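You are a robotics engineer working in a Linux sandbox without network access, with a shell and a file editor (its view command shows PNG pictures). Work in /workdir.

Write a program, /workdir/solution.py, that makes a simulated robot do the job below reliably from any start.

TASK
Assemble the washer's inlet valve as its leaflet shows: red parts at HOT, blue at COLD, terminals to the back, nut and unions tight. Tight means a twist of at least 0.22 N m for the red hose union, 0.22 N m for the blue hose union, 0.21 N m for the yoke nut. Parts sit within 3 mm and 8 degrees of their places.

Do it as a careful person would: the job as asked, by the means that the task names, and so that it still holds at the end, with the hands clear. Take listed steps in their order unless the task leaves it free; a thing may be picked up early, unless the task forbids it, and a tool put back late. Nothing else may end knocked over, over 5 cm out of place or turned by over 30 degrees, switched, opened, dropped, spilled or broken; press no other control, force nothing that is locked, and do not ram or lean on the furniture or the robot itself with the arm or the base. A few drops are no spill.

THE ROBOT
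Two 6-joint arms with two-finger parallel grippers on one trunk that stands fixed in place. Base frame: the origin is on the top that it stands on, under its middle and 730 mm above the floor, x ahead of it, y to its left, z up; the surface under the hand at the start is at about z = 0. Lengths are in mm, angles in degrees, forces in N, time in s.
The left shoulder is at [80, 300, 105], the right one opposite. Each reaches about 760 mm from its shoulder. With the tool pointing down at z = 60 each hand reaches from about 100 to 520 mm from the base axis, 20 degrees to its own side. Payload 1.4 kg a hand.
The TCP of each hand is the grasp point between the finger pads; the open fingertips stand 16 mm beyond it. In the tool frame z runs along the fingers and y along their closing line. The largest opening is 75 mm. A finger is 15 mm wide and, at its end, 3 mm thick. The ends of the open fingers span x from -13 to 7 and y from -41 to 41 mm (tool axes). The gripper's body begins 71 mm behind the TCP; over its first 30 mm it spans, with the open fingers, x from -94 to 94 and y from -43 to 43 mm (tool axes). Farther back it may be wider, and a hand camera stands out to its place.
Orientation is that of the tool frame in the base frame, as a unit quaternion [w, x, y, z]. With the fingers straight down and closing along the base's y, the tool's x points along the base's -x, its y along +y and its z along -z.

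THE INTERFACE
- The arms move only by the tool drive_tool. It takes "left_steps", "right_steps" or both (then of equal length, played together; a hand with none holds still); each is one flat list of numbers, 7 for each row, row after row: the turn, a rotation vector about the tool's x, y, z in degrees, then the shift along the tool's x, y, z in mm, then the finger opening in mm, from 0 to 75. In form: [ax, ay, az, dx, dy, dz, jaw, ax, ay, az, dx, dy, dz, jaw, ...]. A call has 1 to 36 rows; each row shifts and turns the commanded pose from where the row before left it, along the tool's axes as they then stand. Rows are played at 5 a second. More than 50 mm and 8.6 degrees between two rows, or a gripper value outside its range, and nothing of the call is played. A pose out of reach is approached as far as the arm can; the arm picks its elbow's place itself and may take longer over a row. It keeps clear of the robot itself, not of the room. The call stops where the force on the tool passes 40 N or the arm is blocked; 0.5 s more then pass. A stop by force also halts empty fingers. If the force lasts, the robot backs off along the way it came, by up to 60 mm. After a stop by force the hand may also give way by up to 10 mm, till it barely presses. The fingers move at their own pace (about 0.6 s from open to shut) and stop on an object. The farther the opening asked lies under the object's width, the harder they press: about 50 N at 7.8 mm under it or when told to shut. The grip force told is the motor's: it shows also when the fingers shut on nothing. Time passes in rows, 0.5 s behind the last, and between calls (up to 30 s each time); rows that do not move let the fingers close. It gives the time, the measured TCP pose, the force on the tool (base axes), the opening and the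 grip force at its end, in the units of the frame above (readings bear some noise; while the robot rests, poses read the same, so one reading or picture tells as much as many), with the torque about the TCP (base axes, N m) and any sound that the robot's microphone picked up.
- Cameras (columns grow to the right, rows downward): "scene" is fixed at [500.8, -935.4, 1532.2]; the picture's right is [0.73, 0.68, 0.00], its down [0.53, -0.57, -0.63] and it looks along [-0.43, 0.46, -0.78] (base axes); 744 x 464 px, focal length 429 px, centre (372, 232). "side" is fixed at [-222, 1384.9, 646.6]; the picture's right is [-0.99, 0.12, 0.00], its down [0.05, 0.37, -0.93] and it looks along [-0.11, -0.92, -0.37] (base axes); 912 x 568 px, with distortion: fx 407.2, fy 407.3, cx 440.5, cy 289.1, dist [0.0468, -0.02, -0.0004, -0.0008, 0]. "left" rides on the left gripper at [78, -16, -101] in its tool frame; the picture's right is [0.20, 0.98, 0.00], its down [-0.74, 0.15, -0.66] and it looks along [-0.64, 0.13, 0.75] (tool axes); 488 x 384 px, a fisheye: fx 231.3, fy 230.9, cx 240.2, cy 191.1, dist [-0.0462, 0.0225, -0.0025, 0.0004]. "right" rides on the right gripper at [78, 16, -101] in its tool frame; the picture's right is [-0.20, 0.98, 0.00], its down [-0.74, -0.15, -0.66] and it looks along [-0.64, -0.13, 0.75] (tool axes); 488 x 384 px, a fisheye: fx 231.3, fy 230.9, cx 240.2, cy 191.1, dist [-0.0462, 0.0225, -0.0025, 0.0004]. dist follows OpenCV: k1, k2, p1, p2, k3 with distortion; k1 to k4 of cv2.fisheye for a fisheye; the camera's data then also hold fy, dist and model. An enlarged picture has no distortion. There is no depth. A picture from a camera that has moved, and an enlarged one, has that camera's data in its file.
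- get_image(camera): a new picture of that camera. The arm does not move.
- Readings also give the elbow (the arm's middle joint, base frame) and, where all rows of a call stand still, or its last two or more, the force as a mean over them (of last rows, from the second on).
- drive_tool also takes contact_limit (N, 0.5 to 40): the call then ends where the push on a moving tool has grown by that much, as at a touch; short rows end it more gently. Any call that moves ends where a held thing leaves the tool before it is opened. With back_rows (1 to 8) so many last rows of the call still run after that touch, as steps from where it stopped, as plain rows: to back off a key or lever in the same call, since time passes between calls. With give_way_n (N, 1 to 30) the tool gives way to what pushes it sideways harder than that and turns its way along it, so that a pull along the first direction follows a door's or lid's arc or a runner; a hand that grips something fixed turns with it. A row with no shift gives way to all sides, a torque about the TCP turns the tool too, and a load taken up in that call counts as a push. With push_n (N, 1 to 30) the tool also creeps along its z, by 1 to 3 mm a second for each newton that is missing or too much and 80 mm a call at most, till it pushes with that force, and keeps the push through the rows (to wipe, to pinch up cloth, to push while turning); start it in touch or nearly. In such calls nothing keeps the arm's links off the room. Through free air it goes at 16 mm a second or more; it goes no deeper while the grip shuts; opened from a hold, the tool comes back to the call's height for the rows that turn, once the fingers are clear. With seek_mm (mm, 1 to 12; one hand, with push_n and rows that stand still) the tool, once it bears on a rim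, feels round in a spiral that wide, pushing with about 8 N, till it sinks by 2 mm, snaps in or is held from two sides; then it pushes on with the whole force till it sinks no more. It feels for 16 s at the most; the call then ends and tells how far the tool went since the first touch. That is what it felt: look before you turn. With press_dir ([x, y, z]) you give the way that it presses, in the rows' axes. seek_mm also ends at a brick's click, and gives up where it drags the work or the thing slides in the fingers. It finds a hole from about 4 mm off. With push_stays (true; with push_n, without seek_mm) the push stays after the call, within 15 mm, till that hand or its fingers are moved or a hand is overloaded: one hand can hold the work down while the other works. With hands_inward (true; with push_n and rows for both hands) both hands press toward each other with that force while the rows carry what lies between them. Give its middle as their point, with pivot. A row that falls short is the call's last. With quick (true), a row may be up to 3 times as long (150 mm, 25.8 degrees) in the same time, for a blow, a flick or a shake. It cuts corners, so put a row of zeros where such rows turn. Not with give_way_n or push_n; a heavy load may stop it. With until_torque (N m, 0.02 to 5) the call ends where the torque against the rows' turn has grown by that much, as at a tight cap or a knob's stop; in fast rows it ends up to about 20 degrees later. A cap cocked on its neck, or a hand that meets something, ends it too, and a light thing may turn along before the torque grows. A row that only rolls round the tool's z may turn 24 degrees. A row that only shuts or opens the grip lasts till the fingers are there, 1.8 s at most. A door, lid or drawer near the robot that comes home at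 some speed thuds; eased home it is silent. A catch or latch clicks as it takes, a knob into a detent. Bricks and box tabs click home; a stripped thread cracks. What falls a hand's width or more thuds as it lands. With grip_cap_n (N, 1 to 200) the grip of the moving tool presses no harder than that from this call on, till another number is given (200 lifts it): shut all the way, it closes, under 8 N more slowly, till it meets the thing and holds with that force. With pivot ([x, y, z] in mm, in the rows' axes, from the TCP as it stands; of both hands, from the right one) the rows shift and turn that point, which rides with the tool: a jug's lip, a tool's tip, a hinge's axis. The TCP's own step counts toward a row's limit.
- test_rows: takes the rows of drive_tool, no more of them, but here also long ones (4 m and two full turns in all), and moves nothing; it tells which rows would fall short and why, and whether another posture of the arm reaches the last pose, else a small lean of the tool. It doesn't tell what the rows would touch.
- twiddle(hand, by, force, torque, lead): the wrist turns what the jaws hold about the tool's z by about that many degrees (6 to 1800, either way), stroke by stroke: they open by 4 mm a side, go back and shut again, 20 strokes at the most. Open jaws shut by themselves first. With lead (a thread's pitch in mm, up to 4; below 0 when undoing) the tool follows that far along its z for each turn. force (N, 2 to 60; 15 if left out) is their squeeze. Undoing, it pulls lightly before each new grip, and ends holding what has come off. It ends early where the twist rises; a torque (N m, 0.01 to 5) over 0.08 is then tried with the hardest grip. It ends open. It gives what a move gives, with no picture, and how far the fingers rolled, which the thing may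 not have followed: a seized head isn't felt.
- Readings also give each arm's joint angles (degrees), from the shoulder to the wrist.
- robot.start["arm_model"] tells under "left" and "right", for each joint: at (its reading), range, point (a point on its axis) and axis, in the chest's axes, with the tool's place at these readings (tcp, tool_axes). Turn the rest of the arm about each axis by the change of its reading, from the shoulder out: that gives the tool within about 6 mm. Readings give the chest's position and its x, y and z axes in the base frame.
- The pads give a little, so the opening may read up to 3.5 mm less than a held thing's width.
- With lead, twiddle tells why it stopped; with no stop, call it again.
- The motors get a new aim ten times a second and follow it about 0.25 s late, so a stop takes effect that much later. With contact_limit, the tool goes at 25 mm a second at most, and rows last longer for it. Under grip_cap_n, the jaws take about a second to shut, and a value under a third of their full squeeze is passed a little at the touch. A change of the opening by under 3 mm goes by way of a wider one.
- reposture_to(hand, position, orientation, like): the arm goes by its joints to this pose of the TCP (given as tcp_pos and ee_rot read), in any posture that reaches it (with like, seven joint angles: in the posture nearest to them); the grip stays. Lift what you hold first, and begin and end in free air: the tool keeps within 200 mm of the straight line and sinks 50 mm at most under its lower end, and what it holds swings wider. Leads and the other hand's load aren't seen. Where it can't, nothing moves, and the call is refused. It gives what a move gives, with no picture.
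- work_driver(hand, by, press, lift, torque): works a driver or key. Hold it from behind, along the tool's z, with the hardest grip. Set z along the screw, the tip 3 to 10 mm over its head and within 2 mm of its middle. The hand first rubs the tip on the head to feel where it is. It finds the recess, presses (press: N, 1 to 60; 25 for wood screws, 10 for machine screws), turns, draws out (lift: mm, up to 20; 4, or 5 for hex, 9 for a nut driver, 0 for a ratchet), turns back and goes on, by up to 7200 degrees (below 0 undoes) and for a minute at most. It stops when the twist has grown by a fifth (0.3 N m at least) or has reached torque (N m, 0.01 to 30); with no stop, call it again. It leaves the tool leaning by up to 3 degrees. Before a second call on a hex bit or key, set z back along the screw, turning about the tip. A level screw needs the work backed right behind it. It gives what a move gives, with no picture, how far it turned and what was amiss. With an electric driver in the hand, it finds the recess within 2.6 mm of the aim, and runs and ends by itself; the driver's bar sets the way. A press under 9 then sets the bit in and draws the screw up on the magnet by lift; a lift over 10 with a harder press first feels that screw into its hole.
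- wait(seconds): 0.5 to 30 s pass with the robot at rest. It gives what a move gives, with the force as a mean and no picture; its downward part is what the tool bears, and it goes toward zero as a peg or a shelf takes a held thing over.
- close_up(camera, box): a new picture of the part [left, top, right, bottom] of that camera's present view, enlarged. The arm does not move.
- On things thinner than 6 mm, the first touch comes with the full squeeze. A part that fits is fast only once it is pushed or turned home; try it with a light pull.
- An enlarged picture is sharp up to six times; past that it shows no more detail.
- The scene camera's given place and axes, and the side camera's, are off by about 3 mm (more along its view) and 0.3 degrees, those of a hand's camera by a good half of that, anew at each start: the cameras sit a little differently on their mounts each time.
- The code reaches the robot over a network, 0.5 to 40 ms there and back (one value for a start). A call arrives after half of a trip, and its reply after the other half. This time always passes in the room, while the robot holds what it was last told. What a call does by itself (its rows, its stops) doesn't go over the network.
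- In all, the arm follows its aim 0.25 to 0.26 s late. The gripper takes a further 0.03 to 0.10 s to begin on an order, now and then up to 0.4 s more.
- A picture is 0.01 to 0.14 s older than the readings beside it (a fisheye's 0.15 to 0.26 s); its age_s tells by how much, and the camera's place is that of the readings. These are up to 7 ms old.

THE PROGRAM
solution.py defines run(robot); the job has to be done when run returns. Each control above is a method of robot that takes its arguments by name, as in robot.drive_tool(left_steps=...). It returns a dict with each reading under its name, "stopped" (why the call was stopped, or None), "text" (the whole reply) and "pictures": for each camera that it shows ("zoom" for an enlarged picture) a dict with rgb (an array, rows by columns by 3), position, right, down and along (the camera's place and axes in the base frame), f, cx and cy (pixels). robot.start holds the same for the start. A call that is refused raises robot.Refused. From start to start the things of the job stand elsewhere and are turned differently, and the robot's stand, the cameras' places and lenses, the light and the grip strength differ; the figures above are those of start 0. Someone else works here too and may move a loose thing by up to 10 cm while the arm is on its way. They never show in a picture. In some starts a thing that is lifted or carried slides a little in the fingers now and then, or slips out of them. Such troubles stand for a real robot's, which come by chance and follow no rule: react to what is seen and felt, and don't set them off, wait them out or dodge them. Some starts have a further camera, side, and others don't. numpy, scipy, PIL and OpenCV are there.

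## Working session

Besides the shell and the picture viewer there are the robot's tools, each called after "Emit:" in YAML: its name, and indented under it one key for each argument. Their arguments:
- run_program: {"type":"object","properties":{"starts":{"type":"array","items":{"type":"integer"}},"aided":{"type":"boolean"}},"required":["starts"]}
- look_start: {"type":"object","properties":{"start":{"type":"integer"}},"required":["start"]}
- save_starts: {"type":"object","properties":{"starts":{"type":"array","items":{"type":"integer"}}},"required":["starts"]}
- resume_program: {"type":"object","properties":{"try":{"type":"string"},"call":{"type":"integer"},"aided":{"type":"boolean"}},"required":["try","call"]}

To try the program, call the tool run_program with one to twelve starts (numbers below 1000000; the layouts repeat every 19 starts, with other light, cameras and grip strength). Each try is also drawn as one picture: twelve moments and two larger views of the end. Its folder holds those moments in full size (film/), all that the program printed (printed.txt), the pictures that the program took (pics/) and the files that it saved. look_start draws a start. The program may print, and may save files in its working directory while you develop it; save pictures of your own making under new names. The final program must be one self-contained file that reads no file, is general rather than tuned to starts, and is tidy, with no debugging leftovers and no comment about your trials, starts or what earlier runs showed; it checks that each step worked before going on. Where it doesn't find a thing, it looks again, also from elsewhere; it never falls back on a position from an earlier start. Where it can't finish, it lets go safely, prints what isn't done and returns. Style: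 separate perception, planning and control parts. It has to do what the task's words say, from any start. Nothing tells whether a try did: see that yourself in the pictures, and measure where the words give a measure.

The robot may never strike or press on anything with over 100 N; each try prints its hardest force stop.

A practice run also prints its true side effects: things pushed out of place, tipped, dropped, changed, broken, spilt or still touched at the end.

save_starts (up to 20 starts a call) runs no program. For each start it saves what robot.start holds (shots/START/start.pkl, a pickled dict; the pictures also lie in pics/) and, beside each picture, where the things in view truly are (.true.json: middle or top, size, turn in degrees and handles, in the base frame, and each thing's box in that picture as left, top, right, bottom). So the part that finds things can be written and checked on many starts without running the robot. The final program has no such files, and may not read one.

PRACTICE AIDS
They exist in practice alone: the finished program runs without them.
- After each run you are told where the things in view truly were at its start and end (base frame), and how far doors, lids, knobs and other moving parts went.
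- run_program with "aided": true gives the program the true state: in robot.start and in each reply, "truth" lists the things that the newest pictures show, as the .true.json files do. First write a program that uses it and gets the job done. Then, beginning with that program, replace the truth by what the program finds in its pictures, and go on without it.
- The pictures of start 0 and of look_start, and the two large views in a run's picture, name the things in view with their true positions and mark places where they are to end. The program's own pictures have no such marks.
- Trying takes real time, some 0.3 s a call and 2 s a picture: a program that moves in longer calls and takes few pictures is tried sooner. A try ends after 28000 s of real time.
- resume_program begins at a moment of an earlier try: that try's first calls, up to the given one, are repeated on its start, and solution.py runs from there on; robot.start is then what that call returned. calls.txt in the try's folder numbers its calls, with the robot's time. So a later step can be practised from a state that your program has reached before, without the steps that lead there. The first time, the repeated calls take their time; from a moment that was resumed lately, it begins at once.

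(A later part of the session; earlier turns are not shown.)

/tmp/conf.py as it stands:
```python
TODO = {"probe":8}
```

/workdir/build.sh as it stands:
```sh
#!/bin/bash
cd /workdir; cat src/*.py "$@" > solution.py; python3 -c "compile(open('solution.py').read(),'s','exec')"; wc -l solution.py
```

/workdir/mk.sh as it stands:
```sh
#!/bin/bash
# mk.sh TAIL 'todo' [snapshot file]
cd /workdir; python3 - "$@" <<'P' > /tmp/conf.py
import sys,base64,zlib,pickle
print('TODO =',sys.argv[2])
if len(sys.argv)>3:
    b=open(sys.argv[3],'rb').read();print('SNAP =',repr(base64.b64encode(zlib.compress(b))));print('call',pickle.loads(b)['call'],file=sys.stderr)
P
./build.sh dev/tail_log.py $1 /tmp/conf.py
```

```bash
cd /workdir; cat src/h_* src/i_* src/j_*
```

```text
# =============================================================================
# Planning: free space
# =============================================================================

TALLEST_LOOSE = 62.0


@lru_cache(maxsize=None)
def hand_clouds(side, opening):
    """Points on the fingers, and on the rest of the hand with its camera."""
    tips = fingers(opening)
    near, far = tips.cloud(2.5), tips.cloud(6)
    return (np.vstack([tips.vertices, near[near[:, 2] > 2], far]),
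            np.vstack([PALM.vertices, PALM.cloud(12), CAMERAS[side].vertices, CAMERAS[side].cloud(10)]))


def hand_clearance(relief, side, tools, opening, headroom=np.inf):
    tips, body = hand_clouds(side, round(opening))
    return np.minimum(relief.clearance(tools, tips, headroom), 1.5 * relief.clearance(tools, body) - 4)


def between(a, b, count):
    return a + np.linspace(0, 1, count + 1)[1:, None] * (b - a)


def plan_route(arm, goal, relief):
    """Joint readings to pass through on the way to a goal, over all loose parts but no higher than needed; or None."""
    best, least = None, np.inf
    ends = np.array([arm.q, goal])
    tools = arm.tool_at(ends)
    load = np.vstack([fingers(arm.jaw).vertices, arm.load_cloud()])
    lowest = apply(tools, load)[..., 2].min(1)
    for height in (0, *(TALLEST_LOOSE + np.array([8, 25, 45, 70, 100, 140]))):
        lifts = np.maximum(height - lowest, 0)
        above = within_limits(arm.readings_for(raised(tools, lifts)))
        stops = [ends[0], *above[lifts > 1], ends[1]]
        path = arm.tool_at(np.vstack([between(a, b, int(np.abs(b - a).max() / 1.5) + 3) for a, b in zip(stops, stops[1:])]))
        room = np.minimum(hand_clearance(relief, arm.side, path, arm.jaw), relief.clearance(path, load))
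        under_way = norm(path[:, None, :2, 3] - tools[:, :2, 3]).min(1) > 20
        room[under_way & ((room < 3) | (apply(path, load)[..., 2].min(1) < TALLEST_LOOSE))] = -1
        cost = norm(np.diff(path[:, :3, 3], axis=0)) @ (1 + np.maximum(18 - room[1:], 0) ** 2 / 10)
        if room.min() >= min(room[0], 0) and room[under_way].min(initial=0) >= 0 and cost < least:
            best, least = stops[1:], cost
    return best


def lookouts(arm, point, distances, rolls, leans, cants=(0,)):
    """Tool poses whose camera has a point in the free part of its picture."""
    distance, roll, lean, cant = grid(distances, rolls, leans, cants)
    R = hand_axes(heading(point - arm_base(arm.side)) + roll, lean, cant)
    sight = arm.mount[:3, 3] + np.outer(distance, unit([-0.33, 0.1 * arm.side, 0.94]))
    return pose(point - rotate(R, sight), R)


def usable(arm, tools, relief, margin=12):
    """Which tool poses are within reach and clear of everything."""
    good = (joint_room(arm.readings_for(tools)) > 3) & (tools[:, 2, 3] > TALLEST_LOOSE + 35)
    if good.any():
        good[good] = hand_clearance(relief, arm.side, tools[good], arm.jaw) >= margin
    return good


def watch_post(arm, valve, relief):
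    """A tool pose from which an arm sees the seats from its own side and leaves the valve to the other."""
    distance, bearing, rise, yaw, lean, cant = grid([300, 340, 380, 420], [50, 60], [30, 38], range(-10, 60, 10),
                                                    [0, 15, 30], [-20, 0, 20])
    eyes = apply(valve, distance[:, None] * np.c_[-cos(bearing) * cos(rise), arm.side * sin(bearing) * cos(rise), sin(rise)])
    R = hand_axes(heading(valve[:3, 0]) - arm.side * yaw, lean, cant)
    tools = pose(eyes - rotate(R, arm.mount[:3, 3]), R)
    seats = apply(valve, np.column_stack(grid([-55, 55], [-70, 0, 70], [0, 70])))
    hand = apply(inverse(valve) @ tools, np.vstack([PALM.vertices, fingers(arm.jaw).vertices]))
    apart = (arm.side * hand[..., 1]).min(1)
    good = usable(arm, tools, relief, 18) & arm.sees(tools, seats).all(1) & (apart > 175)
    cost = distance - 0.5 * np.minimum(apart, 220) + 0.3 * np.abs(cant) - bearing + rise
    return tools[np.argmin(np.where(good, cost, np.inf))] if good.any() else None


def hover(arm, tool):
    """A tool pose over another one with the fingers over all loose parts, as far as the arm reaches."""
    lowest = apply(tool, fingers(WIDE_OPEN).vertices)[:, 2].min()
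    return arm.tool_at(within_limits(arm.readings_for(backed_off(tool, max(TALLEST_LOOSE + 8 - lowest, 35)))))


def varied(arm, tools, count):
    """So many of the tool poses, as unlike each other in posture as can be, in the order of a short tour."""
    q = arm.readings_for(tools)
    chosen = [np.argmin(norm(q - arm.q))]
    while len(chosen) < min(count, len(q)):
        chosen.append(np.argmax(norm(q[:, None] - q[chosen]).min(1)))
    tour = [chosen.pop(0)]
    while chosen:
        tour.append(chosen.pop(np.argmin(norm(q[chosen] - q[tour[-1]]))))
    return tools[tour]


def search_points(bench, margin):
    """Points on and round the board at which parts may lie within reach."""
    x, y = grid(np.arange(-205 - margin, 126 + margin, 20.0), np.arange(-380 - margin, 381 + margin, 20.0))
    points = apply(bench.board, np.c_[x, y, np.zeros(len(x))])
    points[:, 2] = bench.ground.height(points) + 10.0
    reach = np.min([norm(points - arm_base(side)) for side in SIDES.values()], 0)
    return points[(points[:, 0] > 90) & (points[:, 2] < VALVE_TOP + 15) & (reach > 75) & (reach < 610)]


def in_plain_view(eyes, points):
    """Which points are near enough to each eye, and seen steeply enough."""
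    rays = eyes[..., None, :] - points
    return (norm(rays) < 430) & (angle_between(rays, UP) < 42)


def plan_look(arm, points, worth, relief, blockers):
    """The tool pose from which the camera sees the greatest worth of points, and that worth."""
    bearing, out, height, lean, roll = grid(range(-60, 46, 15), [120, 200, 280, 360, 440], [130, 190, 250],
                                            [-10, 10, 30], [-80, -40, 0, 40, 80])
    bearing, out, roll = (bearing + RANDOM.uniform(-7, 7)) * arm.side, out + RANDOM.uniform(-30, 30), roll + RANDOM.uniform(-20, 20)
    tools = pose(arm_base(arm.side) + np.c_[out * cos(bearing), out * sin(bearing), height],
                 turn('z', bearing) @ turn('y', -lean) @ turn('z', roll) @ DOWN)
    tools = tools[(np.abs(tools[:, 1, 3]) < 520) & (tools[:, 0, 3] > 130)]
    tools = tools[usable(arm, tools, relief, 18)]
    eyes, q = (tools @ arm.mount)[:, :3, 3], arm.readings_for(tools)
    seen = in_plain_view(eyes, points)
    ease = np.exp(-np.abs(q - arm.q).max(1) / 400)
    rough = np.argsort(-(seen @ worth) * ease)[:150]
    seen = seen[rough] & arm.sees(tools[rough], points)
    best, most = None, 0.0
    for k in np.argsort(-(seen @ worth) * ease[rough])[:12]:
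        i = rough[k]
        view = View.whole(arm.first_picture, tools[i] @ arm.mount, blockers + [(links(arm.side, q[i]), np.eye(4))])
        gain = worth[seen[k]] @ view.shows(points[seen[k]]) * ease[i]
        if gain > most:
            best, most = tools[i], gain
    return best, most


# =============================================================================
# Planning: which arm takes a part how, and where to
# =============================================================================

JAW_PLAY, STROKE_PLAY = 7.0, 18.0
SPINS = np.arange(0, 360, 15)

# grip: the tool's pose in the part's frame; goal: the part's seat if final, else a pose on the board;
# stroke: how far a threaded part can be turned from there in one go.
Transfer = namedtuple('Transfer', 'arm hold grip goal final stroke', defaults=(0,))


def backed_off(tools, distance):
    """Tool poses drawn up along the planes of their finger pads."""
    closing = tools[..., :3, 1]
    return shifted(tools, distance * unit(UP - closing * closing[..., 2:]))


def efforts(arm, kind, tools, relief, lift, play=JAW_PLAY):
    """How awkward it is to hold a part at these tool poses, one row for each grip, and to rise from there."""
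    lean = 180 - tilt(tools)
    good = (lean < 48) & (np.abs(tools[..., 2, 1]) < sin(30))
    room, clearance = np.zeros(good.shape), np.zeros(good.shape)
    room[good] = joint_room(arm.readings_for(np.array([tools[good], backed_off(tools[good], lift)]))).min(0)
    for hold in set(kind.holds):
        chosen = (room > 2) & np.array([other is hold for other in kind.holds])[:, None]
        if chosen.any():
            clearance[chosen] = hand_clearance(relief, arm.side, tools[chosen], hold.width + play, headroom=-0.5)
    with np.errstate(divide='ignore'):
        return 20 / np.maximum(room - 2, 0) + 6 / np.maximum(clearance - 0.5, 0) + (lean / 20) ** 2


def seating(arm, step, seat, relief):
    """For each grip: the least effort at the seat, the part's spin there, and the stroke for a thread."""
    kind, lift = step.kind, step.entry - step.drop + 10
    spins = SPINS if step.twist else SPINS[SPINS % kind.period == 0]
    tools = raised(seat, step.drop) @ spin(spins) @ kind.grips[:, None]
    costs = efforts(arm, kind, tools, relief, lift, STROKE_PLAY if step.twist else JAW_PLAY)
    if not step.twist:
        return costs.min(1), spins[costs.argmin(1)], np.zeros(len(costs))
    strokes = np.array([60, 120, 180])
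    costs = np.hstack([np.max([np.roll(costs, k, 1) for k in range(stroke // 15 + 1)], 0) + 720 / stroke for stroke in strokes])
    best = costs.argmin(1)
    return costs.min(1) - 6, spins[best % len(spins)], strokes[best // len(spins)]


def free_spots(bench, relief, count):
    """Poses on bare board that both arms reach, with the most room around them."""
    x, y = grid(np.arange(-190, 0, 6.0), np.arange(-260, 261, 6.0))
    points = apply(bench.board, np.c_[x, y, np.full(len(x), BOARD_TOP - VALVE_TOP)])
    bare = np.uint8(relief.levels[0] == BOARD_TOP)
    room = cv2.distanceTransform(bare, cv2.DIST_L2, 3)[relief.cells(points)]
    reach = np.max([norm(points - arm_base(side)) for side in SIDES.values()], 0)
    merit, spots = np.minimum(room, 45) - 0.1 * np.maximum(reach - 400, 0), []
    for _ in range(count):
        spots.append(points[np.argmax(merit)])
        merit[norm(points - spots[-1]) < 50] = -np.inf
    return pose(np.array(spots))


def set_downs(kind, grips):
    """For each grip, the most upright pose in which the hand can put a part on a level, and its tilt."""
    lean = arctan(grips[:, 2, 0], -grips[:, 2, 2])
    tipped = np.sign(lean) * np.maximum(np.abs(lean) - 35, 0)
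    poses = pose(R=rotation(grips[:, :3, 1] * -tipped[:, None]))
    return raised(poses, -apply(poses, kind.shape.vertices)[..., 2].min(1)), np.abs(tipped)


def plan_transfer(arms, bench, part, step, relief, pickers=None):
    """The easiest way to a part's seat, or else to a spot on the board from which there is one."""
    kind, seat = part.kind, bench.seat(step)
    alike = SPINS[SPINS % kind.period == 0]
    picks = {arm: efforts(arm, kind, part.pose @ spin(alike) @ kind.grips[:, None], relief, 40) for arm in pickers or arms}
    seatings = {arm: seating(arm, step, seat, relief) for arm in arms}
    options = []

    def offer(arm, costs, goals, final):
        costs = costs + picks[arm].min(1)
        i = np.argmin(costs)
        picked = spin(alike[picks[arm][i].argmin()])
        options.append((costs[i], Transfer(arm, kind.holds[i], picked @ kind.grips[i], goals[i] @ inverse(picked),
                                           final, seatings[arm][2][i])))

    for arm in picks:
        offer(arm, seatings[arm][0], seat @ spin(seatings[arm][1]), True)
    if min(cost for cost, _ in options) > 10:
        poses, tipped = set_downs(kind, kind.grips)
        toppling = 4 + (tipped / kind.tipping) ** 2 * 30 + 20 * (tipped > 0.8 * kind.tipping)
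        toppling[tipped > max(tilt(part.pose) - 30, 0)] = np.inf
        for spot in free_spots(bench, relief, 2):
            stands = spot @ spin(SPINS)
            onward = np.min([efforts(arm, kind, stands @ kind.grips[:, None], relief, 40) + seatings[arm][0][:, None]
                             for arm in arms], (0, 1))
            onward = np.tile(onward.reshape(len(alike), -1).min(0), len(alike))
            for arm in picks:
                costs = efforts(arm, kind, stands @ (poses @ kind.grips)[:, None], relief, 20) + onward
                offer(arm, costs.min(1) + toppling, stands[costs.argmin(1)] @ poses, False)
    cost, transfer = min(options, key=lambda option: option[0])
    return transfer if np.isfinite(cost) else None


def plan_set_down(arm, bench, relief):
    """A tool pose that puts the part in the hand on bare board, or None."""
    grip = inverse(arm.load_pose)
    tools = (free_spots(bench, relief, 3)[:, None] @ spin(SPINS) @ set_downs(arm.load.kind, grip[None])[0] @ grip).reshape(-1, 4, 4)
    good = joint_room(arm.readings_for(np.array([tools, raised(tools, 20)]))).min(0) > 2
    good &= hand_clearance(relief, arm.side, tools, arm.opening + JAW_PLAY, headroom=-2) >= 2
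    return tools[np.argmin(np.where(good, norm(arm.readings_for(tools) - arm.q), np.inf))] if good.any() else None


def roomy_opening(arm, tool, width, relief):
    """The widest of some openings round a part that leaves the fingers clear of its neighbours."""
    for play in (28, 20, 13):
        if hand_clearance(relief, arm.side, tool[None], width + play + 6, headroom=-0.5)[0] > 0:
            return width + play
    return width + JAW_PLAY


# =============================================================================
# Control: one arm with its gripper and camera
# =============================================================================

class Trouble(Exception):
    """Something did not come off."""


class Arm:
    """Its tool poses are true ones: read poses set right by the calibration and by a local correction."""

    def __init__(self, robot, name, calibration):
        self.robot, self.name, self.side, self.calibration = robot, name, SIDES[name], calibration
        self.reading, self.jaw, self.correction = robot.start, WIDE_OPEN, np.eye(4)
        self.load, self.load_pose, self.load_width = None, None, 0.0
        self.first_picture = robot.start['pictures'][name]
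        self.lens = Lens.of(self.first_picture)
        self.mount = camera_mount(self.first_picture, self.read_pose, self.opening)

    def read(self, what):
        return np.asarray(self.reading[f'{self.name}_{what}'], float)

    @property
    def read_pose(self):
        return pose(self.read('tcp_pos'), Rotation.from_quat(np.roll(self.read('ee_rot'), -1)).as_matrix())

    @property
    def q(self):
        return joints(self.side, self.read_pose)

    @property
    def tool(self):
        return self.tool_at(self.q)

    @property
    def opening(self):
        return float(self.read('gripper_width'))

    def twist_about(self, axis):
        """The torque on the tool about an upright axis, in N m."""
        lever = (self.tool - axis)[:3, 3] / 1000
        return (self.read('ft_torque') + np.cross(lever, self.read('contact_force')))[2]

    def tool_at(self, q):
        return self.correction @ self.calibration.tool(self.side, q)

    def readings_for(self, tool):
        return self.calibration.readings(self.side, inverse(self.correction) @ tool)

    def load_cloud(self):
        """Points on the part in the hand, in the tool frame."""
        return np.zeros((0, 3)) if self.load is None else apply(self.load_pose, self.load.kind.cloud)

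    def hand(self):
        return [(fingers(self.opening, margin=0.5), self.tool), (PALM, self.tool)]

    def body(self):
        return self.hand() + [(CAMERAS[self.side], self.tool), (links(self.side, self.q), np.eye(4))]

    def sees(self, tools, points):
        """For each tool pose, which points are well inside the picture and clear of the fingers."""
        view = View.whole(self.first_picture, self.mount, [(fingers(self.jaw, margin=2), np.eye(4)), (PALM, np.eye(4))])
        view.valid = cv2.erode(view.valid, np.ones((25, 25)), borderValue=0)
        return view.shows(apply(inverse(tools), points).reshape(-1, 3)).reshape(len(tools), -1)

    def close_up(self, point, width):
        """An enlarged view that spans about this many mm around a point."""
        camera = self.tool @ self.mount
        local = apply(inverse(camera), point)
        half = np.clip(self.lens.f[0] * np.arctan(width / 2 / norm(local)), 41, 150)
        aside = self.lens.project(local) - self.lens.centre
        middle = self.lens.centre + unit(aside) * min(norm(aside), 265 - 1.2 * half)
        middle = np.clip(middle, half, np.array(self.first_picture['rgb'].shape[1::-1]) - half)
        reply = self.robot.close_up(camera=self.name, box=[int(v) for v in (*(middle - half), *(middle + half))])
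        return View.enlarged(reply['pictures']['zoom'], camera, self.hand())

    def play(self, path, **options):
        """Plays one row for each set of joint readings in the path. Tells what stopped it, if anything."""
        poses = forward(self.side, np.vstack([self.q, path]))
        steps = inverse(poses[:-1]) @ poses[1:]
        rows = np.c_[rotation_vector(steps[:, :3, :3]), steps[:, :3, 3], np.full(len(steps), self.jaw)].round(4)
        for first in range(0, len(rows), 36):
            steps = {f'{self.name}_steps': rows[first:first + 36].ravel().tolist()}
            self.reading = self.robot.drive_tool(**steps, **options)
            if self.load:
                self.load.pose = self.tool @ self.load_pose
                if self.opening < self.load_width - 6:
                    self.load = None
                    raise Trouble('it slipped out of the fingers')
            if self.reading['stopped']:
                return self.reading['stopped']
        return None

    def rows_along(self, way, stride, sweep=8.0):
        """Joint readings along way(shares), no more than stride mm and sweep degrees apart."""
        poses = forward(self.side, way(np.linspace(0, 1, 33)))
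        steps = difference(poses[1:], poses[:-1])
        count = int(32 * max(norm(steps[:, :3]).max() / stride, norm(steps[:, 3:]).max() / sweep)) + 1
        return way(np.linspace(0, 1, count + 1)[1:])

    def travel(self, stops):
        path, here = [], self.q
        for stop in stops:
            path += [*self.rows_along(lambda shares: here + np.outer(shares, stop - here), 45), stop]
            here = stop
        return self.play(path)

    def follow(self, tools_at, stride, sweep=8.0, rest=1, **options):
        """Moves the tool along the poses tools_at(shares), and rests for some rows."""
        path = self.rows_along(lambda shares: self.readings_for(tools_at(shares)), stride, sweep)
        if joint_room(path).min() < min(joint_room(self.q), 0) - 0.5:
            raise Trouble('a move is out of reach')
        return self.play([*path] + [path[-1]] * rest, **options)

    def line(self, goal, stride=20, **options):
        """Moves the tool straight to a pose."""
        start = self.tool
        step = difference(goal, start)
        return self.follow(lambda shares: nudged(start, np.outer(shares, step)), stride, **options)

    def swivel(self, axis, degrees, lift=0.0, **options):
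        """Turns the tool about an upright axis; the lift comes early on."""
        start = inverse(axis) @ self.tool
        return self.follow(lambda shares: raised(axis @ spin(degrees * shares) @ start, lift * np.minimum(5 * shares, 1)),
                           20, **options)

    def settle(self, goal, within, tries=4, **options):
        """Repeats a short move until the readings show the tool close to a pose."""
        for _ in range(tries):
            off = difference(goal, self.tool)
            if norm(off[:3] * [1, 1, 0.6]) < within and norm(off[3:]) < 1.2:
                return
            self.line(goal, **options)

    def pushing(self, force):
        """The options that make a move press straight down."""
        lower = inverse(self.read_pose) @ forward(self.side, self.readings_for(raised(self.tool, -10)))
        return {'push_n': force, 'press_dir': unit(lower[:3, 3]).tolist()}

    def press(self, force):
        self.play([self.q] * 5, **self.pushing(force))

    def rise(self, height):
        """Draws the tool up between its finger pads' planes, as far as the arm reaches."""
        start = self.tool
        path = self.rows_along(lambda shares: within_limits(self.readings_for(backed_off(start, height * shares[:, None]))), 15)
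        return self.play([*path, path[-1]])

    def squeeze(self, force):
        self.jaw = 0.0
        self.play([self.q] * 2, grip_cap_n=force)

    def take(self, part, load_pose):
        self.load, self.load_pose, self.load_width = part, load_pose, self.opening

    def let_go(self, opening):
        self.jaw, self.load = min(opening, WIDE_OPEN), None
        self.play([self.q], grip_cap_n=200)


class Station:
    """The two arms at the bench, and their moves through free space."""

    PARKED = np.array([25.0, -20, 105, 70, 0, 0])

    def __init__(self, robot):
        self.calibration, self.bench, self.watcher = Calibration(), None, None
        self.arms = [Arm(robot, name, self.calibration) for name in SIDES]

    def other(self, arm):
        return self.arms[arm is self.arms[0]]

    def relief(self, arm):
        """All that an arm and its load have to keep clear of."""
        shapes = self.bench.shapes(without=arm.load) if self.bench else [(STAND, np.eye(4))]
        return Relief(shapes + self.other(arm).body())

    def go(self, arm, tool):
        if self.watcher is arm:
            self.watcher = None
        goal = arm.readings_for(tool)
        stops = plan_route(arm, goal, self.relief(arm)) if joint_room(goal) > -1 else None
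        if stops is None:
            raise Trouble('there is no clear way')
        stopped = arm.travel(stops)
        if stopped:
            raise Trouble(stopped)

    def park(self, arm):
        q = self.PARKED * [arm.side, 1, 1, 1, 1, 1]
        if norm(arm.q - q) > 8:
            self.go(arm, arm.tool_at(q))

    def post(self, arm):
        """Takes an arm to where it watches the other's work at the valve."""
        if self.watcher is not arm:
            arm.jaw, arm.correction = 10.0, np.eye(4)
            tool = watch_post(arm, self.bench.valve, Relief(self.bench.fixtures()))
            if tool is None:
                raise Trouble('there is no place to watch the valve from')
            if norm(difference(tool, arm.tool)) > 10:
                self.go(arm, tool)
```

```bash
cd /workdir; cat src/k_* src/l_* src/m_*
```

```text
# =============================================================================
# Control: looking for things and at them
# =============================================================================

SURE = 0.35


class Scout:
    """Takes the cameras to where they are needed, and keeps the bench up to date with what they see."""

    def __init__(self, station):
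        self.station, self.lost = station, set()

    @property
    def bench(self):
        return self.station.bench

    def get_bearings(self):
        """Finds the valve with each arm, and learns that arm's errors from views in many postures."""
        station, calibration = self.station, self.station.calibration
        for arm in station.arms:
            fit = self.seek_valve(arm)
            calibration.learn(arm.side, arm.q, fit)
            station.bench = Bench(calibration.valve)
            tools = lookouts(arm, calibration.valve[:3, 3], [200, 240, 290], [-70, -35, 0, 35, 70], [0, 12, 25], [-20, 0, 20])
            for tool in varied(arm, tools[usable(arm, tools, station.relief(arm), 18) & (tools[:, 2, 3] > 135)], 7):
                station.go(arm, tool)
                view = arm.close_up(calibration.valve[:3, 3], 230)
                fit = best_fit(VALVE, calibration.valve, [view], doubt(8, 2.5), 0.7, (8, 4, 2, 1, 0.6))
                if fit.score > 0.5:
                    calibration.learn(arm.side, arm.q, fit)
            station.bench = Bench(calibration.valve)
            station.park(arm)

    def seek_valve(self, arm):
        middle = self.bench.valve[:3, 3] if self.bench else np.array([380.0, 0.0, VALVE_TOP])
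        for x, y in ((0, 0), (0, 80), (0, -80), (-60, 40), (-60, -40), (0, 170), (0, -170), (-120, 100), (-120, -100)):
            point = middle + [x, y, 0]
            tools = lookouts(arm, point, [330, 290], [0], [12, 24])
            for tool in tools[usable(arm, tools, self.station.relief(arm))][:1]:
                self.station.go(arm, tool)
                fit = find_valve(arm.close_up(point, 360))
                if fit:
                    return fit
        raise Trouble('the valve is not to be found')

    def search(self, kinds, near=None):
        """Looks for missing parts of some kinds: first round a place, then on the board and ever farther off it."""
        points = search_points(self.bench, 180)
        areas = [] if near is None else [points[norm((points - near)[:, :2]) < radius] for radius in (50, 140)]
        for area in [*areas, search_points(self.bench, 80), points]:
            self.survey(area, lambda: not set(kinds) & set(self.bench.missing()))

    def survey(self, points, enough):
        """Looks at all the points that can be seen, or till there is enough."""
        station, worth = self.station, np.ones(len(points))
        for arm in sorted(station.arms, key=lambda arm: -arm.side * points[:, 1].sum()):
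            other = station.other(arm)
            own = norm(points - arm_base(arm.side)) < norm(points - arm_base(other.side)) + 30
            if worth @ own < 1 or enough():
                continue
            station.park(other)
            arm.jaw, arm.correction = 10.0, np.eye(4)
            for _ in range(10):
                tool, gain = plan_look(arm, points[own], worth[own], station.relief(arm), self.high_things(arm))
                if gain < 1.2 or enough():
                    break
                station.go(arm, tool)
                self.look_round(arm, points, worth, own)

    def high_things(self, arm):
        return self.station.other(arm).body() + [(STAND, np.eye(4)), (self.bench.assembly(), self.bench.valve)]

    def look_round(self, arm, points, worth, own):
        """Examines enlarged views of the points that are in sight, and takes the worth off them."""
        blockers = self.high_things(arm) + [(links(arm.side, arm.q), np.eye(4))]
        camera = arm.tool @ arm.mount
        sighted = in_plain_view(camera[:3, 3], points) & arm.sees(arm.tool[None], points)[0]
        wanted = sighted & own & View.whole(arm.first_picture, camera, blockers).shows(points) & (worth > 0)
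        tried = []
        while wanted.sum() > 1:
            near = norm(points[wanted, None] - points[wanted]) < 110
            middle = points[wanted][near[near.sum(1).argmax()]].mean(0)
            view = arm.close_up(middle, 260)
            self.examine(arm, view, middle, points, tried)
            view = view.behind(blockers)
            seen = sighted & np.all([view.shows(points + [*shift, 0]) for shift in 12 * np.r_[np.eye(2), -np.eye(2)]], 0)
            worth[wanted & (norm(points - middle) < 110)] *= 0.3
            worth[seen] = 0
            wanted &= ~seen & (norm(points - middle) >= 110)

    def examine(self, arm, view, middle, area, tried):
        """Takes a closer look at each unknown thing that a view shows in an area, and enters the parts among them."""
        bench, arms = self.bench, self.station.other(arm).body() + [(links(arm.side, arm.q), np.eye(4))]
        for point in unexplained(view.behind(arms), middle, bench):
            far = view.eye + (point - view.eye) * view.eye[2] / (view.eye[2] - point[2])
            kinds = self.lost & set(bench.missing()) if not view.behind([(VALVE, bench.valve)]).shows(far[None])[0] else KINDS
            known = [(thing.kind.shape, thing.pose) for thing in bench.things]
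            if (not kinds or norm((area - point)[:, :2]).min() > 25 or any(norm(point - other) < 14 for other in tried)
                    or not view.behind(known).shows(far + 6 * np.r_[np.eye(3), -np.eye(3)]).all()
                    or not arm.sees(arm.tool[None], point[None]).all()):
                continue
            tried.append(point)
            found = recognise(arm.close_up(point, 100).behind(arms + known), point, kinds, bench)
            if found:
                bench.enter(*found)

    def confirm(self, arm, part):
        """Finds a part anew from over its place, and any unknown thing beside it."""
        bench, middle = self.bench, part.middle
        view = arm.close_up(middle, 100 + part.kind.shape.radius)
        others = [(thing.kind.shape, thing.pose) for thing in bench.things if thing is not part] + [(VALVE, bench.valve)]
        found = recognise(view.behind(others), middle, [part.kind], bench, [part.pose])
        if found is None:
            raise Trouble('it is not where it was')
        part.pose = part.kind.respun(found[1], part.pose)
        self.examine(arm, view, middle, middle + 40 * np.r_[np.eye(3), -np.eye(3)], [])

    def find_again(self, part, step):
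        """Finds a part after a mishap: over its seat if it was near that, else wherever it has got to."""
        bench, station, place = self.bench, self.station, part.middle
        if norm((place - bench.seat(step)[:3, 3])[:2]) < 25:
            arm = min(station.arms, key=lambda arm: norm(arm.tool[:3, 3] - place))
            self.look_at_seat(arm, step)
            last = part.pose
            for guess in (bench.seat(step) @ spin(heading((inverse(bench.valve) @ last)[:3, 0])), last):
                part.pose = guess
                if self.measure_at_valve(arm, part, doubt((2, 2, 4), 6), 0.45):
                    return
        bench.forget([thing for thing in bench.things if thing is part or not thing.step and norm(thing.middle - place) < 50])
        self.lost.add(part.kind)
        self.search([part.kind], place)

    def look_at_seat(self, arm, step):
        station, point = self.station, self.bench.seat(step)[:3, 3]
        station.post(station.other(arm))
        arm.jaw = WIDE_OPEN
        tools = lookouts(arm, point, [220, 250], [-70, -35, 0, 35, 70], [0, 12, 25])
        tools = tools[usable(arm, tools, station.relief(arm)) & arm.sees(tools, point[None])[:, 0]]
        if len(tools):
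            station.go(arm, varied(arm, tools, 1)[0])

    def measure(self, arm, part, covariance):
        """Sets a part's pose right by a close view. Tells whether it was there."""
        view = arm.close_up(part.middle, part.kind.shape.radius * 2.4 + 25).behind(self.bench.shapes(without=part))
        return self.adopt(part, best_fit(part.kind.shape, part.pose, [view], covariance, 1), view, SURE)

    @staticmethod
    def adopt(part, fit, view, least):
        if fit.score < least:
            return False
        part.pose = fit.pose
        return True

    def anchored_view(self, arm, part, width):
        """A close view of a part at the valve, after setting the arm right by what it sees of the valve."""
        station, bench = self.station, self.bench
        view = arm.close_up(part.middle, max(width, part.kind.shape.radius * 2.4)).behind(station.other(arm).body())
        around = view.behind([(part.kind.shape, part.pose)])
        fit = Fit(bench.assembly(part), bench.valve, [around], doubt(1.5, 0.3), (3, 1.5, 0.8, 0.5))
        if fit.score < 0.5:
            wider = best_fit(bench.assembly(part), bench.valve, [around], doubt((6, 6, 1.5), (0.3, 0.3, 3)), 1, (3, 1.5, 0.8, 0.5))
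            fit = wider if wider.score > max(fit.score + 0.05, SURE) else fit
        off = difference(fit.pose, bench.valve)
        if station.watcher is arm and (norm(off[:2]) > 1.5 or abs(off[5]) > 0.8):
            bench.move_valve(nudged(bench.valve, off * [1, 1, 0, 0, 0, 1]))
        correction = bench.valve @ inverse(fit.pose)
        arm.correction, view.camera = correction @ arm.correction, correction @ view.camera
        return view

    def views_at_valve(self, worker, part):
        """A close view of a part at the valve from each hand."""
        station, watcher = self.station, self.station.other(worker)
        station.post(watcher)
        views = [self.anchored_view(watcher, part, 150), self.anchored_view(worker, part, 110)][::-1]
        station.watcher = watcher
        load = [] if worker.load in (None, part) else [(worker.load.kind.shape, worker.tool @ worker.load_pose)]
        for view in views:
            view.blockers = worker.body() + watcher.body() + load
        return views

    def measure_at_valve(self, worker, part, covariance, least=SURE):
        """Sets a part's pose right by a view from each hand. Tells whether it was there."""
        views = [view.behind([(self.bench.assembly(part), self.bench.valve)]) for view in self.views_at_valve(worker, part)]
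        if worker.load is part:
            part.pose = worker.tool @ worker.load_pose
        found = self.adopt(part, best_fit(part.kind.shape, part.pose, views, covariance, 0.7), views[0], least)
        if worker.load is part:
            worker.load_pose = inverse(worker.tool) @ part.pose
        return found
# =============================================================================
# Control: picking, fitting and screwing
# =============================================================================

TIGHTNESS = 2.0


class Hands:
    """The moves that touch parts. Each raises Trouble unless it is seen or felt to have worked."""

    def __init__(self, station, scout):
        self.station, self.scout = station, scout

    @property
    def bench(self):
        return self.station.bench

    def pick(self, part, transfer, lift):
        """Takes up a part that the hand hovers over."""
        arm, hold, grip = transfer[:3]
        if norm(difference(backed_off(part.pose @ grip, 7), arm.tool)[3:]) > 10:
            self.station.go(arm, hover(arm, part.pose @ grip))
            self.scout.confirm(arm, part)
        arm.jaw = roomy_opening(arm, part.pose @ grip, hold.width, Relief(self.bench.shapes(without=part)))
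        arm.line(backed_off(part.pose @ grip, 30))
        for _ in range(3):
            arm.line(backed_off(part.pose @ grip, 7), stride=12, rest=3)
            expected = part.middle
            if not self.scout.measure(arm, part, doubt((2.5, 2.5, 1.5), (0.5, 0.5, 3) if tilt(part.pose) < 3 else 2.5)):
                raise Trouble('it is not where it was')
            if norm(part.middle - expected) < 3:
                break
        arm.line(part.pose @ grip, contact_limit=12)
        arm.settle(part.pose @ grip, 0.8, contact_limit=12)
        arm.squeeze(hold.squeeze)
        if not hold.width - 5 < arm.opening < hold.width + 3.5:
            raise Trouble('the grip failed')
        slid = difference(inverse(arm.tool) @ part.pose, inverse(grip)) * [1, 0, 1, 0, 1, 0]
        arm.take(part, nudged(inverse(grip), slid))
        arm.rise(lift)
        self.check_load(arm)

    @staticmethod
    def play_in_hand(arm):
        """How a part may have shifted between the finger pads."""
        return doubt((1.5, 0.3, 1.5), (1, 5, 1), arm.tool)

    def check_load(self, arm):
        if not self.scout.measure(arm, arm.load, self.play_in_hand(arm)):
            raise Trouble('it is not in the hand as it should be')
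        arm.load_pose = inverse(arm.tool) @ arm.load.pose

    def set_down(self, arm, tool):
        """Puts the part in the hand on the board, with the tool at about this pose."""
        self.station.go(arm, raised(tool, 8))
        arm.line(raised(tool, -6), stride=3, contact_limit=7)
        arm.press(3)
        if tilt(arm.load.pose) < arm.load.kind.tipping:
            arm.load.pose = upright(arm.load.pose)
        arm.let_go(arm.opening + 12)
        arm.rise(40)

    def free(self, arm):
        """Empties a hand without harm, and takes it up."""
        if arm.load:
            arm.rise(45)
            tool = plan_set_down(arm, self.bench, self.station.relief(arm))
            if tool is None:
                raise Trouble('there is no place to put it down')
            self.station.park(self.station.other(arm))
            self.set_down(arm, tool)
        elif arm.tool[2, 3] < 140:
            arm.let_go(max(arm.jaw, arm.opening + 10))
            arm.rise(40)

    def bring(self, step, transfer):
        self.station.go(transfer.arm, raised(transfer.goal @ inverse(transfer.arm.load_pose), step.entry + 10))

    def aim(self, arm, step, height):
        """The tool pose that has the part in the hand on its way in at some height, turned no more than it has to be."""
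        place, period = self.bench.way_in(step, height), step.kind.period
        spun = heading((inverse(place) @ upright(arm.load.pose))[:3, 0])
        return place @ spin(spun if period < 90 else spun - wrap(spun, period)) @ inverse(arm.load_pose)

    def insert(self, step, transfer):
        """Brings the part in the hand down onto its seat, or onto its thread."""
        arm, part = transfer.arm, transfer.arm.load
        for _ in range(7):
            if not self.scout.measure_at_valve(arm, part, self.play_in_hand(arm) + doubt(1, 1)):
                raise Trouble('it is not in the hand as it should be')
            height = min(difference(part.pose, self.bench.seat(step))[2], step.entry)
            if height < step.drop + step.thread + 1.5:
                return
            for gap in (6, 4, 2.2, 0.8):
                goal = self.aim(arm, step, height + gap)
                arm.line(goal)
                if gap < 6 and norm(difference(arm.tool, goal)[:2]) < 0.4:
                    break
            goal = self.aim(arm, step, step.drop or step.thread - 3)
            arm.line(goal, stride=4, contact_limit=min(15, 2 * transfer.hold.squeeze))
            if not step.drop:
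                arm.press(7)
        raise Trouble('it does not go in')

    def withdraw(self, step, transfer):
        transfer.arm.let_go(transfer.hold.width + JAW_PLAY + 3)
        transfer.arm.rise(step.entry - step.drop + 10)

    def screw(self, part, step, transfer):
        """Turns a part down its thread, stroke by stroke, until it is tight."""
        arm, stroke, bench = transfer.arm, transfer.stroke, self.bench
        start = spin(heading((inverse(bench.seat(step)) @ transfer.goal)[:3, 0]))
        height = difference(part.pose, bench.seat(step))[2]
        for number in range(int((step.thread + 5) / step.pitch * 360 / stroke)):
            if arm.load is None:
                part.pose = raised(bench.seat(step) @ start, height)
                if number % 3 == 1 and self.scout.measure_at_valve(arm, part, doubt((0.5, 0.5, 1.5), (1, 1, 6))):
                    height = difference(part.pose, bench.seat(step))[2]
                arm.settle(raised(bench.seat(step) @ start, height) @ transfer.grip, 1.0)
                arm.squeeze(transfer.hold.squeeze)
                arm.take(part, inverse(transfer.grip))
            if self.turn_down(arm, step, stroke, height < 1 + step.pitch * stroke / 360):
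                return
            height -= step.pitch * stroke / 360
            arm.let_go(transfer.hold.width + STROKE_PLAY)
            back = difference(bench.seat(step) @ start @ transfer.grip, arm.tool)[5] % 360
            arm.swivel(bench.seat(step), back if back < 270 else back - 360, lift=6, until_torque=0.3)
        raise Trouble('it does not get tight')

    def turn_down(self, arm, step, stroke, gently):
        """One clockwise stroke. Tells whether it made the part tight."""
        seat, start = self.bench.seat(step), arm.tool

        def left():
            return stroke - (20 - difference(arm.tool, start)[5]) % 360 + 20

        for _ in range(8):
            if left() > 4:
                arm.swivel(seat, -left(), sweep=4 if gently else 8, rest=0, until_torque=0.2, **arm.pushing(4))
            for _ in range(12 if left() > 4 else 0):
                arm.swivel(seat, -2.5, rest=2, **arm.pushing(8))
                if arm.twist_about(seat) > step.twist * TIGHTNESS:
                    return True
                if arm.twist_about(seat) < 0.13 or left() < 4:
                    break
        return False
# =============================================================================
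# The job
# =============================================================================

class Job:
    """Works through the leaflet's steps in their order, and gets over mishaps."""

    MOST_MISHAPS = 7

    def __init__(self, robot):
        self.station = Station(robot)
        self.scout = Scout(self.station)
        self.hands = Hands(self.station, self.scout)
        self.part = None

    @property
    def bench(self):
        return self.station.bench

    def do(self):
        self.scout.get_bearings()
        self.scout.survey(search_points(self.bench, 80), lambda: not self.bench.missing())
        mishaps, muddled = Counter(), False
        while step := self.bench.next_step():
            try:
                if muddled:
                    self.recover(step)
                muddled = False
                self.install(step)
            except Trouble as trouble:
                print(f'{step.name}: {trouble}')
                mishaps[step], muddled = mishaps[step] + 1, True
                if mishaps[step] > self.MOST_MISHAPS:
                    return

    def install(self, step):
        bench, hands = self.bench, self.hands
        part = self.part = self.choose(step)
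        if step.thread or not bench.is_seated(part, step):
            if bench.is_seated(part, step, step.thread):
                transfer = self.return_to_thread(part, step)
            else:
                transfer = self.fetch(part, step)
                hands.bring(step, transfer)
                self.check_base(step, transfer.arm)
                hands.insert(step, transfer)
            if step.thread:
                hands.screw(part, step, transfer)
            hands.withdraw(step, transfer)
            part.pose = bench.seat(step) @ spin(heading((inverse(bench.valve) @ part.pose)[:3, 0]))
            if not (self.scout.measure_at_valve(transfer.arm, part, doubt(1.5, 3)) and bench.is_seated(part, step)):
                raise Trouble('it does not sit in its place')
        part.step, self.part = step, None

    def check_base(self, step, arm):
        """Makes sure that the part which this step's part goes onto is still in its place."""
        base = step.onto and self.bench.fitted(step.onto)
        if base and not (self.scout.measure_at_valve(arm, base, doubt(1, 2)) and self.bench.is_seated(base, step.onto)):
            base.step, self.part = None, base
            raise Trouble(f'the {base.kind.name} under it is out of place')

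    def choose(self, step):
        """The loose part to use for a step: one that is at the seat already, else the one most to the seat's side."""
        if not self.bench.loose(step.kind):
            self.scout.search([step.kind])
        if not self.bench.loose(step.kind):
            raise Trouble('the part is not to be found')
        seat = self.bench.seat(step)[:3, 3]
        return min(self.bench.loose(step.kind),
                   key=lambda part: (norm((part.middle - seat)[:2]) > 25, -part.middle[1] * step.seat[1, 3]))

    def plan(self, part, step, pickers=None):
        transfer = plan_transfer(self.station.arms, self.bench, part, step, Relief(self.bench.shapes(without=part)), pickers)
        if transfer is None:
            raise Trouble('there is no way to take it')
        return transfer

    def hover_over(self, part, transfer):
        """Gets the other arm out of the way, and takes the planned one over a part."""
        arm, other = transfer.arm, self.station.other(transfer.arm)
        if transfer.final and (part.middle - self.bench.valve[:3, 3])[1] * other.side < 60:
            self.station.post(other)
        else:
            self.station.park(other)
        arm.jaw, arm.correction = WIDE_OPEN, np.eye(4)
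        self.station.go(arm, hover(arm, part.pose @ transfer.grip))

    def fetch(self, part, step):
        """Gets a part into a hand in a grip that can seat it, by way of the board if need be."""
        for _ in range(5):
            transfer = self.plan(part, step)
            self.hover_over(part, transfer)
            seen = part.pose
            self.scout.confirm(transfer.arm, part)
            if np.abs(difference(part.pose, seen)).max() > 12:
                continue
            transfer = self.plan(part, step, [transfer.arm])
            at_valve = norm((part.middle - self.bench.seat(step)[:3, 3])[:2]) < 25
            self.hands.pick(part, transfer, step.entry + 10 if at_valve else 25)
            if transfer.final:
                return transfer
            self.station.park(self.station.other(transfer.arm))
            self.hands.set_down(transfer.arm, transfer.goal @ inverse(transfer.arm.load_pose))
        raise Trouble('it cannot be brought into the right grip')

    def return_to_thread(self, part, step):
        part.pose = upright(part.pose)
        transfer = self.plan(part, step)
        part.pose = raised(transfer.goal, difference(part.pose, transfer.goal)[2])
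        self.hover_over(part, transfer)
        self.scout.views_at_valve(transfer.arm, part)
        transfer.arm.jaw = transfer.hold.width + STROKE_PLAY
        return transfer

    def recover(self, step):
        """Frees the hands, and finds out where the part in work is now."""
        for arm in self.station.arms:
            if arm.load and self.bench.is_seated(arm.load, step, step.thread):
                arm.let_go(arm.opening + JAW_PLAY)
            self.hands.free(arm)
        if self.part in self.bench.things:
            self.scout.find_again(self.part, step)

    def finish(self):
        """Leaves the hands empty and clear, and tells what is not done."""
        for arm in self.station.arms:
            try:
                self.hands.free(arm)
                self.station.park(arm)
            except Trouble as trouble:
                print(f'{arm.name} arm: {trouble}')
        undone = [step.name for step in STEPS if not (self.bench and self.bench.fitted(step))]
        print('Not done: ' + ', '.join(undone) if undone else 'The valve is assembled.')


def run(robot):
    job = Job(robot)
    try:
        job.do()
    except (Trouble, robot.Refused) as trouble:
        print(f'Stopped: {trouble}')
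    job.finish()
```

```bash
cd /workdir; ./mk.sh dev/x6.py '{"probe":8}'; python3 -m py_compile solution.py && echo ok; python3 -m pyflakes solution.py 2>&1 | head
```

```text
2055 solution.py
ok
python3.13: No module named pyflakes
```

Emit:
run_program:
  starts: [4,5,12,16]
  aided: true

```text
start 4: the program ran to its end; ended at 370 s after 129 calls; force stops 0; side effects: iv skin0 is still touched; picture: runs/025_start4/film.png
truly, at the start (base frame, mm): diaphragm middle [226.0, 158.0, 20.0], turned 113.0 degrees; plunger middle [299.0, 161.0, 26.0], turned -87.0 degrees; plunger guide middle [537.0, 300.0, 35.0], turned -112.0 degrees; red coil middle [189.0, -215.0, 17.0], turned -65.0 degrees; strainer middle [201.0, 39.0, 16.0], turned 8.0 degrees; hose washer middle [289.0, 110.0, 22.0], turned -90.0 degrees; diaphragm middle [535.0, -369.0, 20.0], turned -168.0 degrees; plunger middle [528.0, -205.0, 26.0], turned 36.0 degrees; plunger guide middle [300.0, -416.0, 35.0], turned -30.0 degrees; blue coil middle [439.0, 328.0, 29.0], turned 129.0 degrees; strainer middle [217.0, -101.0, 28.0], turned -53.0 degrees; hose washer middle [289.0, -270.0, 22.0], turned -90.0 degrees; coil yoke middle [279.0, -5.0, 22.0], turned -90.0 degrees; red hose union middle [364.0, -405.0, 35.0], turned -70.0 degrees; blue hose union middle [252.0, 229.0, 35.0], turned 88.0 degrees; yoke nut middle [313.0, -155.0, 21.0], turned -105.0 degrees
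truly, at the end (base frame, mm): diaphragm middle [223.0, 163.0, 93.0], turned 105.0 degrees; plunger middle [299.0, 161.0, 26.0], turned -87.0 degrees; plunger guide middle [537.0, 300.0, 35.0], turned -112.0 degrees; red coil middle [189.0, -215.0, 17.0], turned -65.0 degrees; strainer middle [201.0, 39.0, 16.0], turned 8.0 degrees; hose washer middle [289.0, 110.0, 22.0], turned -90.0 degrees; diaphragm middle [535.0, -369.0, 20.0], turned -168.0 degrees; plunger middle [528.0, -205.0, 26.0], turned 36.0 degrees; plunger guide middle [300.0, -416.0, 35.0], turned -30.0 degrees; blue coil middle [439.0, 328.0, 29.0], turned 129.0 degrees; strainer middle [217.0, -101.0, 28.0], turned -53.0 degrees; coil yoke middle [279.0, -5.0, 22.0], turned -90.0 degrees; red hose union middle [364.0, -405.0, 35.0], turned -70.0 degrees; blue hose union middle [252.0, 229.0, 35.0], turned 88.0 degrees; yoke nut middle [313.0, -155.0, 21.0], turned -105.0 degrees; inlet valve board middle [379.0, -80.0, 12.0], turned -90.0 degrees

start 5: the program ran to its end; ended at 779 s after 363 calls; force stops 0; side effects: none; picture: runs/025_start5/film.png
truly, at the start (base frame, mm): diaphragm middle [172.0, 203.0, 20.0], turned 45.0 degrees; plunger middle [312.0, 455.0, 26.0], turned 177.0 degrees; plunger guide middle [295.0, 287.0, 35.0], turned -127.0 degrees; red coil middle [521.0, -253.0, 17.0], turned 119.0 degrees; strainer middle [481.0, 439.0, 28.0], turned -52.0 degrees; hose washer middle [239.0, 260.0, 22.0], turned -90.0 degrees; diaphragm middle [141.0, -66.0, 8.0], turned -53.0 degrees; plunger middle [409.0, -207.0, 26.0], turned -38.0 degrees; plunger guide middle [396.0, -265.0, 35.0], turned -112.0 degrees; blue coil middle [262.0, 408.0,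 29.0], turned -84.0 degrees; strainer middle [173.0, 100.0, 28.0], turned -62.0 degrees; coil yoke middle [229.0, 145.0, 22.0], turned -90.0 degrees; red hose union middle [192.0, -209.0, 35.0], turned -175.0 degrees; blue hose union middle [341.0, 395.0, 35.0], turned -61.0 degrees; yoke nut middle [244.0, 30.0, 21.0], turned -151.0 degrees; valve body middle [372.0, 70.0, 60.0], turned -90.0 degrees
truly, at the end (base frame, mm): diaphragm middle [400.0, 110.0, 48.0], turned 119.0 degrees; plunger middle [400.0, 110.0, 62.0], turned 149.0 degrees; plunger guide middle [400.0, 110.0, 71.0], turned -111.0 degrees; red coil middle [408.0, 110.0, 69.0], turned -89.0 degrees; strainer middle [481.0, 439.0, 28.0], turned -52.0 degrees; hose washer middle [239.0, 260.0, 22.0], turned -90.0 degrees; diaphragm middle [399.0, 30.0, 48.0], turned -100.0 degrees; plunger guide middle [399.0, 30.0, 71.0], turned -30.0 degrees; blue coil middle [407.0, 29.0, 69.0], turned -90.0 degrees; strainer middle [173.0, 100.0, 28.0], turned -62.0 degrees; hose washer middle [239.0, -120.0, 22.0], turned -90.0 degrees; coil yoke middle [229.0, 145.0, 22.0], turned -90.0 degrees; red hose union middle [192.0, -209.0, 35.0], turned -175.0 degrees; blue hose union middle [341.0, 395.0, 35.0], turned -61.0 degrees; yoke nut middle [244.0, 30.0, 21.0], turned -151.0 degrees; valve body middle [372.0, 70.0, 60.0], turned -90.0 degrees

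start 12: the program ran to its end; ended at 697 s after 315 calls; force stops 0; side effects: iv guide0 is still touched; picture: runs/025_start12/film.png
truly, at the start (base frame, mm): diaphragm middle [330.0, 328.0, 20.0], turned 116.0 degrees; plunger middle [367.0, 183.0, 26.0], turned 169.0 degrees; plunger guide middle [394.0, 364.0, 35.0], turned -109.0 degrees; red coil middle [468.0, -249.0, 29.0], turned -130.0 degrees; strainer middle [484.0, 332.0, 28.0], turned 120.0 degrees; hose washer middle [239.0, 210.0, 22.0], turned -90.0 degrees; diaphragm middle [354.0, -379.0, 20.0], turned 18.0 degrees; plunger middle [368.0, -327.0, 26.0], turned -175.0 degrees; plunger guide middle [229.0, -298.0, 35.0], turned -14.0 degrees; blue coil middle [316.0, 404.0, 29.0], turned 126.0 degrees; strainer middle [231.0, -34.0, 28.0], turned 167.0 degrees; hose washer middle [239.0, -170.0, 22.0], turned -90.0 degrees; coil yoke middle [229.0, 95.0, 22.0], turned -90.0 degrees; red hose union middle [201.0, -235.0, 35.0], turned 10.0 degrees; blue hose union middle [192.0, 356.0, 35.0], turned 28.0 degrees; yoke nut middle [169.0, -32.0, 21.0], turned -35.0 degrees
truly, at the end (base frame, mm): diaphragm middle [399.0, 59.0, 48.0], turned -92.0 degrees; plunger middle [320.0, 271.0, 17.0], turned 177.0 degrees; plunger guide middle [397.0, 60.0, 156.0], turned -110.0 degrees; red coil middle [468.0, -249.0, 29.0], turned -130.0 degrees; strainer middle [484.0, 332.0, 28.0], turned 120.0 degrees; hose washer middle [239.0, 210.0, 22.0], turned -90.0 degrees; diaphragm middle [399.0, -19.0, 48.0], turned -136.0 degrees; plunger middle [399.0, -19.0, 62.0], turned -148.0 degrees; plunger guide middle [229.0, -298.0, 35.0], turned -14.0 degrees; blue coil middle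 [316.0, 404.0, 29.0], turned 125.0 degrees; strainer middle [231.0, -34.0, 28.0], turned 167.0 degrees; hose washer middle [239.0, -170.0, 22.0], turned -90.0 degrees; coil yoke middle [229.0, 95.0, 22.0], turned -90.0 degrees; red hose union middle [201.0, -235.0, 35.0], turned 10.0 degrees; blue hose union middle [192.0, 356.0, 35.0], turned 27.0 degrees; yoke nut middle [169.0, -32.0, 21.0], turned -35.0 degrees

start 16: the program ran to its end; ended at 381 s after 122 calls; force stops 0; side effects: iv skin0 is still touched; picture: runs/025_start16/film.png
truly, at the start (base frame, mm): diaphragm middle [541.0, 274.0, 20.0], turned -13.0 degrees; plunger guide middle [355.0, 234.0, 35.0], turned -105.0 degrees; red coil middle [323.0, -331.0, 29.0], turned -102.0 degrees; strainer middle [364.0, 380.0, 28.0], turned -74.0 degrees; hose washer middle [289.0, 210.0, 22.0], turned -90.0 degrees; diaphragm middle [578.0, -312.0, 8.0], turned 34.0 degrees; plunger middle [539.0, -212.0, 26.0], turned -101.0 degrees; plunger guide middle [497.0, -182.0, 35.0], turned -92.0 degrees; blue coil middle [184.0, 152.0, 17.0], turned 169.0 degrees; strainer middle [332.0, -216.0, 28.0], turned 112.0 degrees; hose washer middle [289.0, -170.0, 22.0], turned -90.0 degrees; coil yoke middle [279.0, 95.0, 22.0], turned -90.0 degrees; red hose union middle [272.0, -220.0, 35.0], turned -168.0 degrees; blue hose union middle [248.0, 364.0, 35.0], turned 126.0 degrees; yoke nut middle [307.0, -60.0, 21.0], turned -54.0 degrees; valve body middle [422.0, 20.0, 60.0], turned -90.0 degrees
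truly, at the end (base frame, mm): diaphragm middle [542.0, 272.0, 92.0], turned -14.0 degrees; plunger middle [247.0, 79.0, 26.0], turned -11.0 degrees; plunger guide middle [355.0, 234.0, 35.0], turned -105.0 degrees; red coil middle [323.0, -331.0, 29.0], turned -102.0 degrees; strainer middle [364.0, 380.0, 28.0], turned -74.0 degrees; hose washer middle [289.0, 210.0, 22.0], turned -90.0 degrees; diaphragm middle [578.0, -312.0, 8.0], turned 34.0 degrees; plunger middle [539.0, -212.0, 26.0], turned -101.0 degrees; plunger guide middle [497.0, -182.0, 35.0], turned -92.0 degrees; blue coil middle [184.0, 152.0, 17.0], turned 169.0 degrees; strainer middle [332.0, -216.0, 28.0], turned 112.0 degrees; hose washer middle [289.0, -170.0, 22.0], turned -90.0 degrees; coil yoke middle [279.0, 95.0, 22.0], turned -90.0 degrees; red hose union middle [272.0, -220.0, 35.0], turned -168.0 degrees; blue hose union middle [248.0, 364.0, 35.0], turned 126.0 degrees; yoke nut middle [307.0, -60.0, 21.0], turned -54.0 degrees
```

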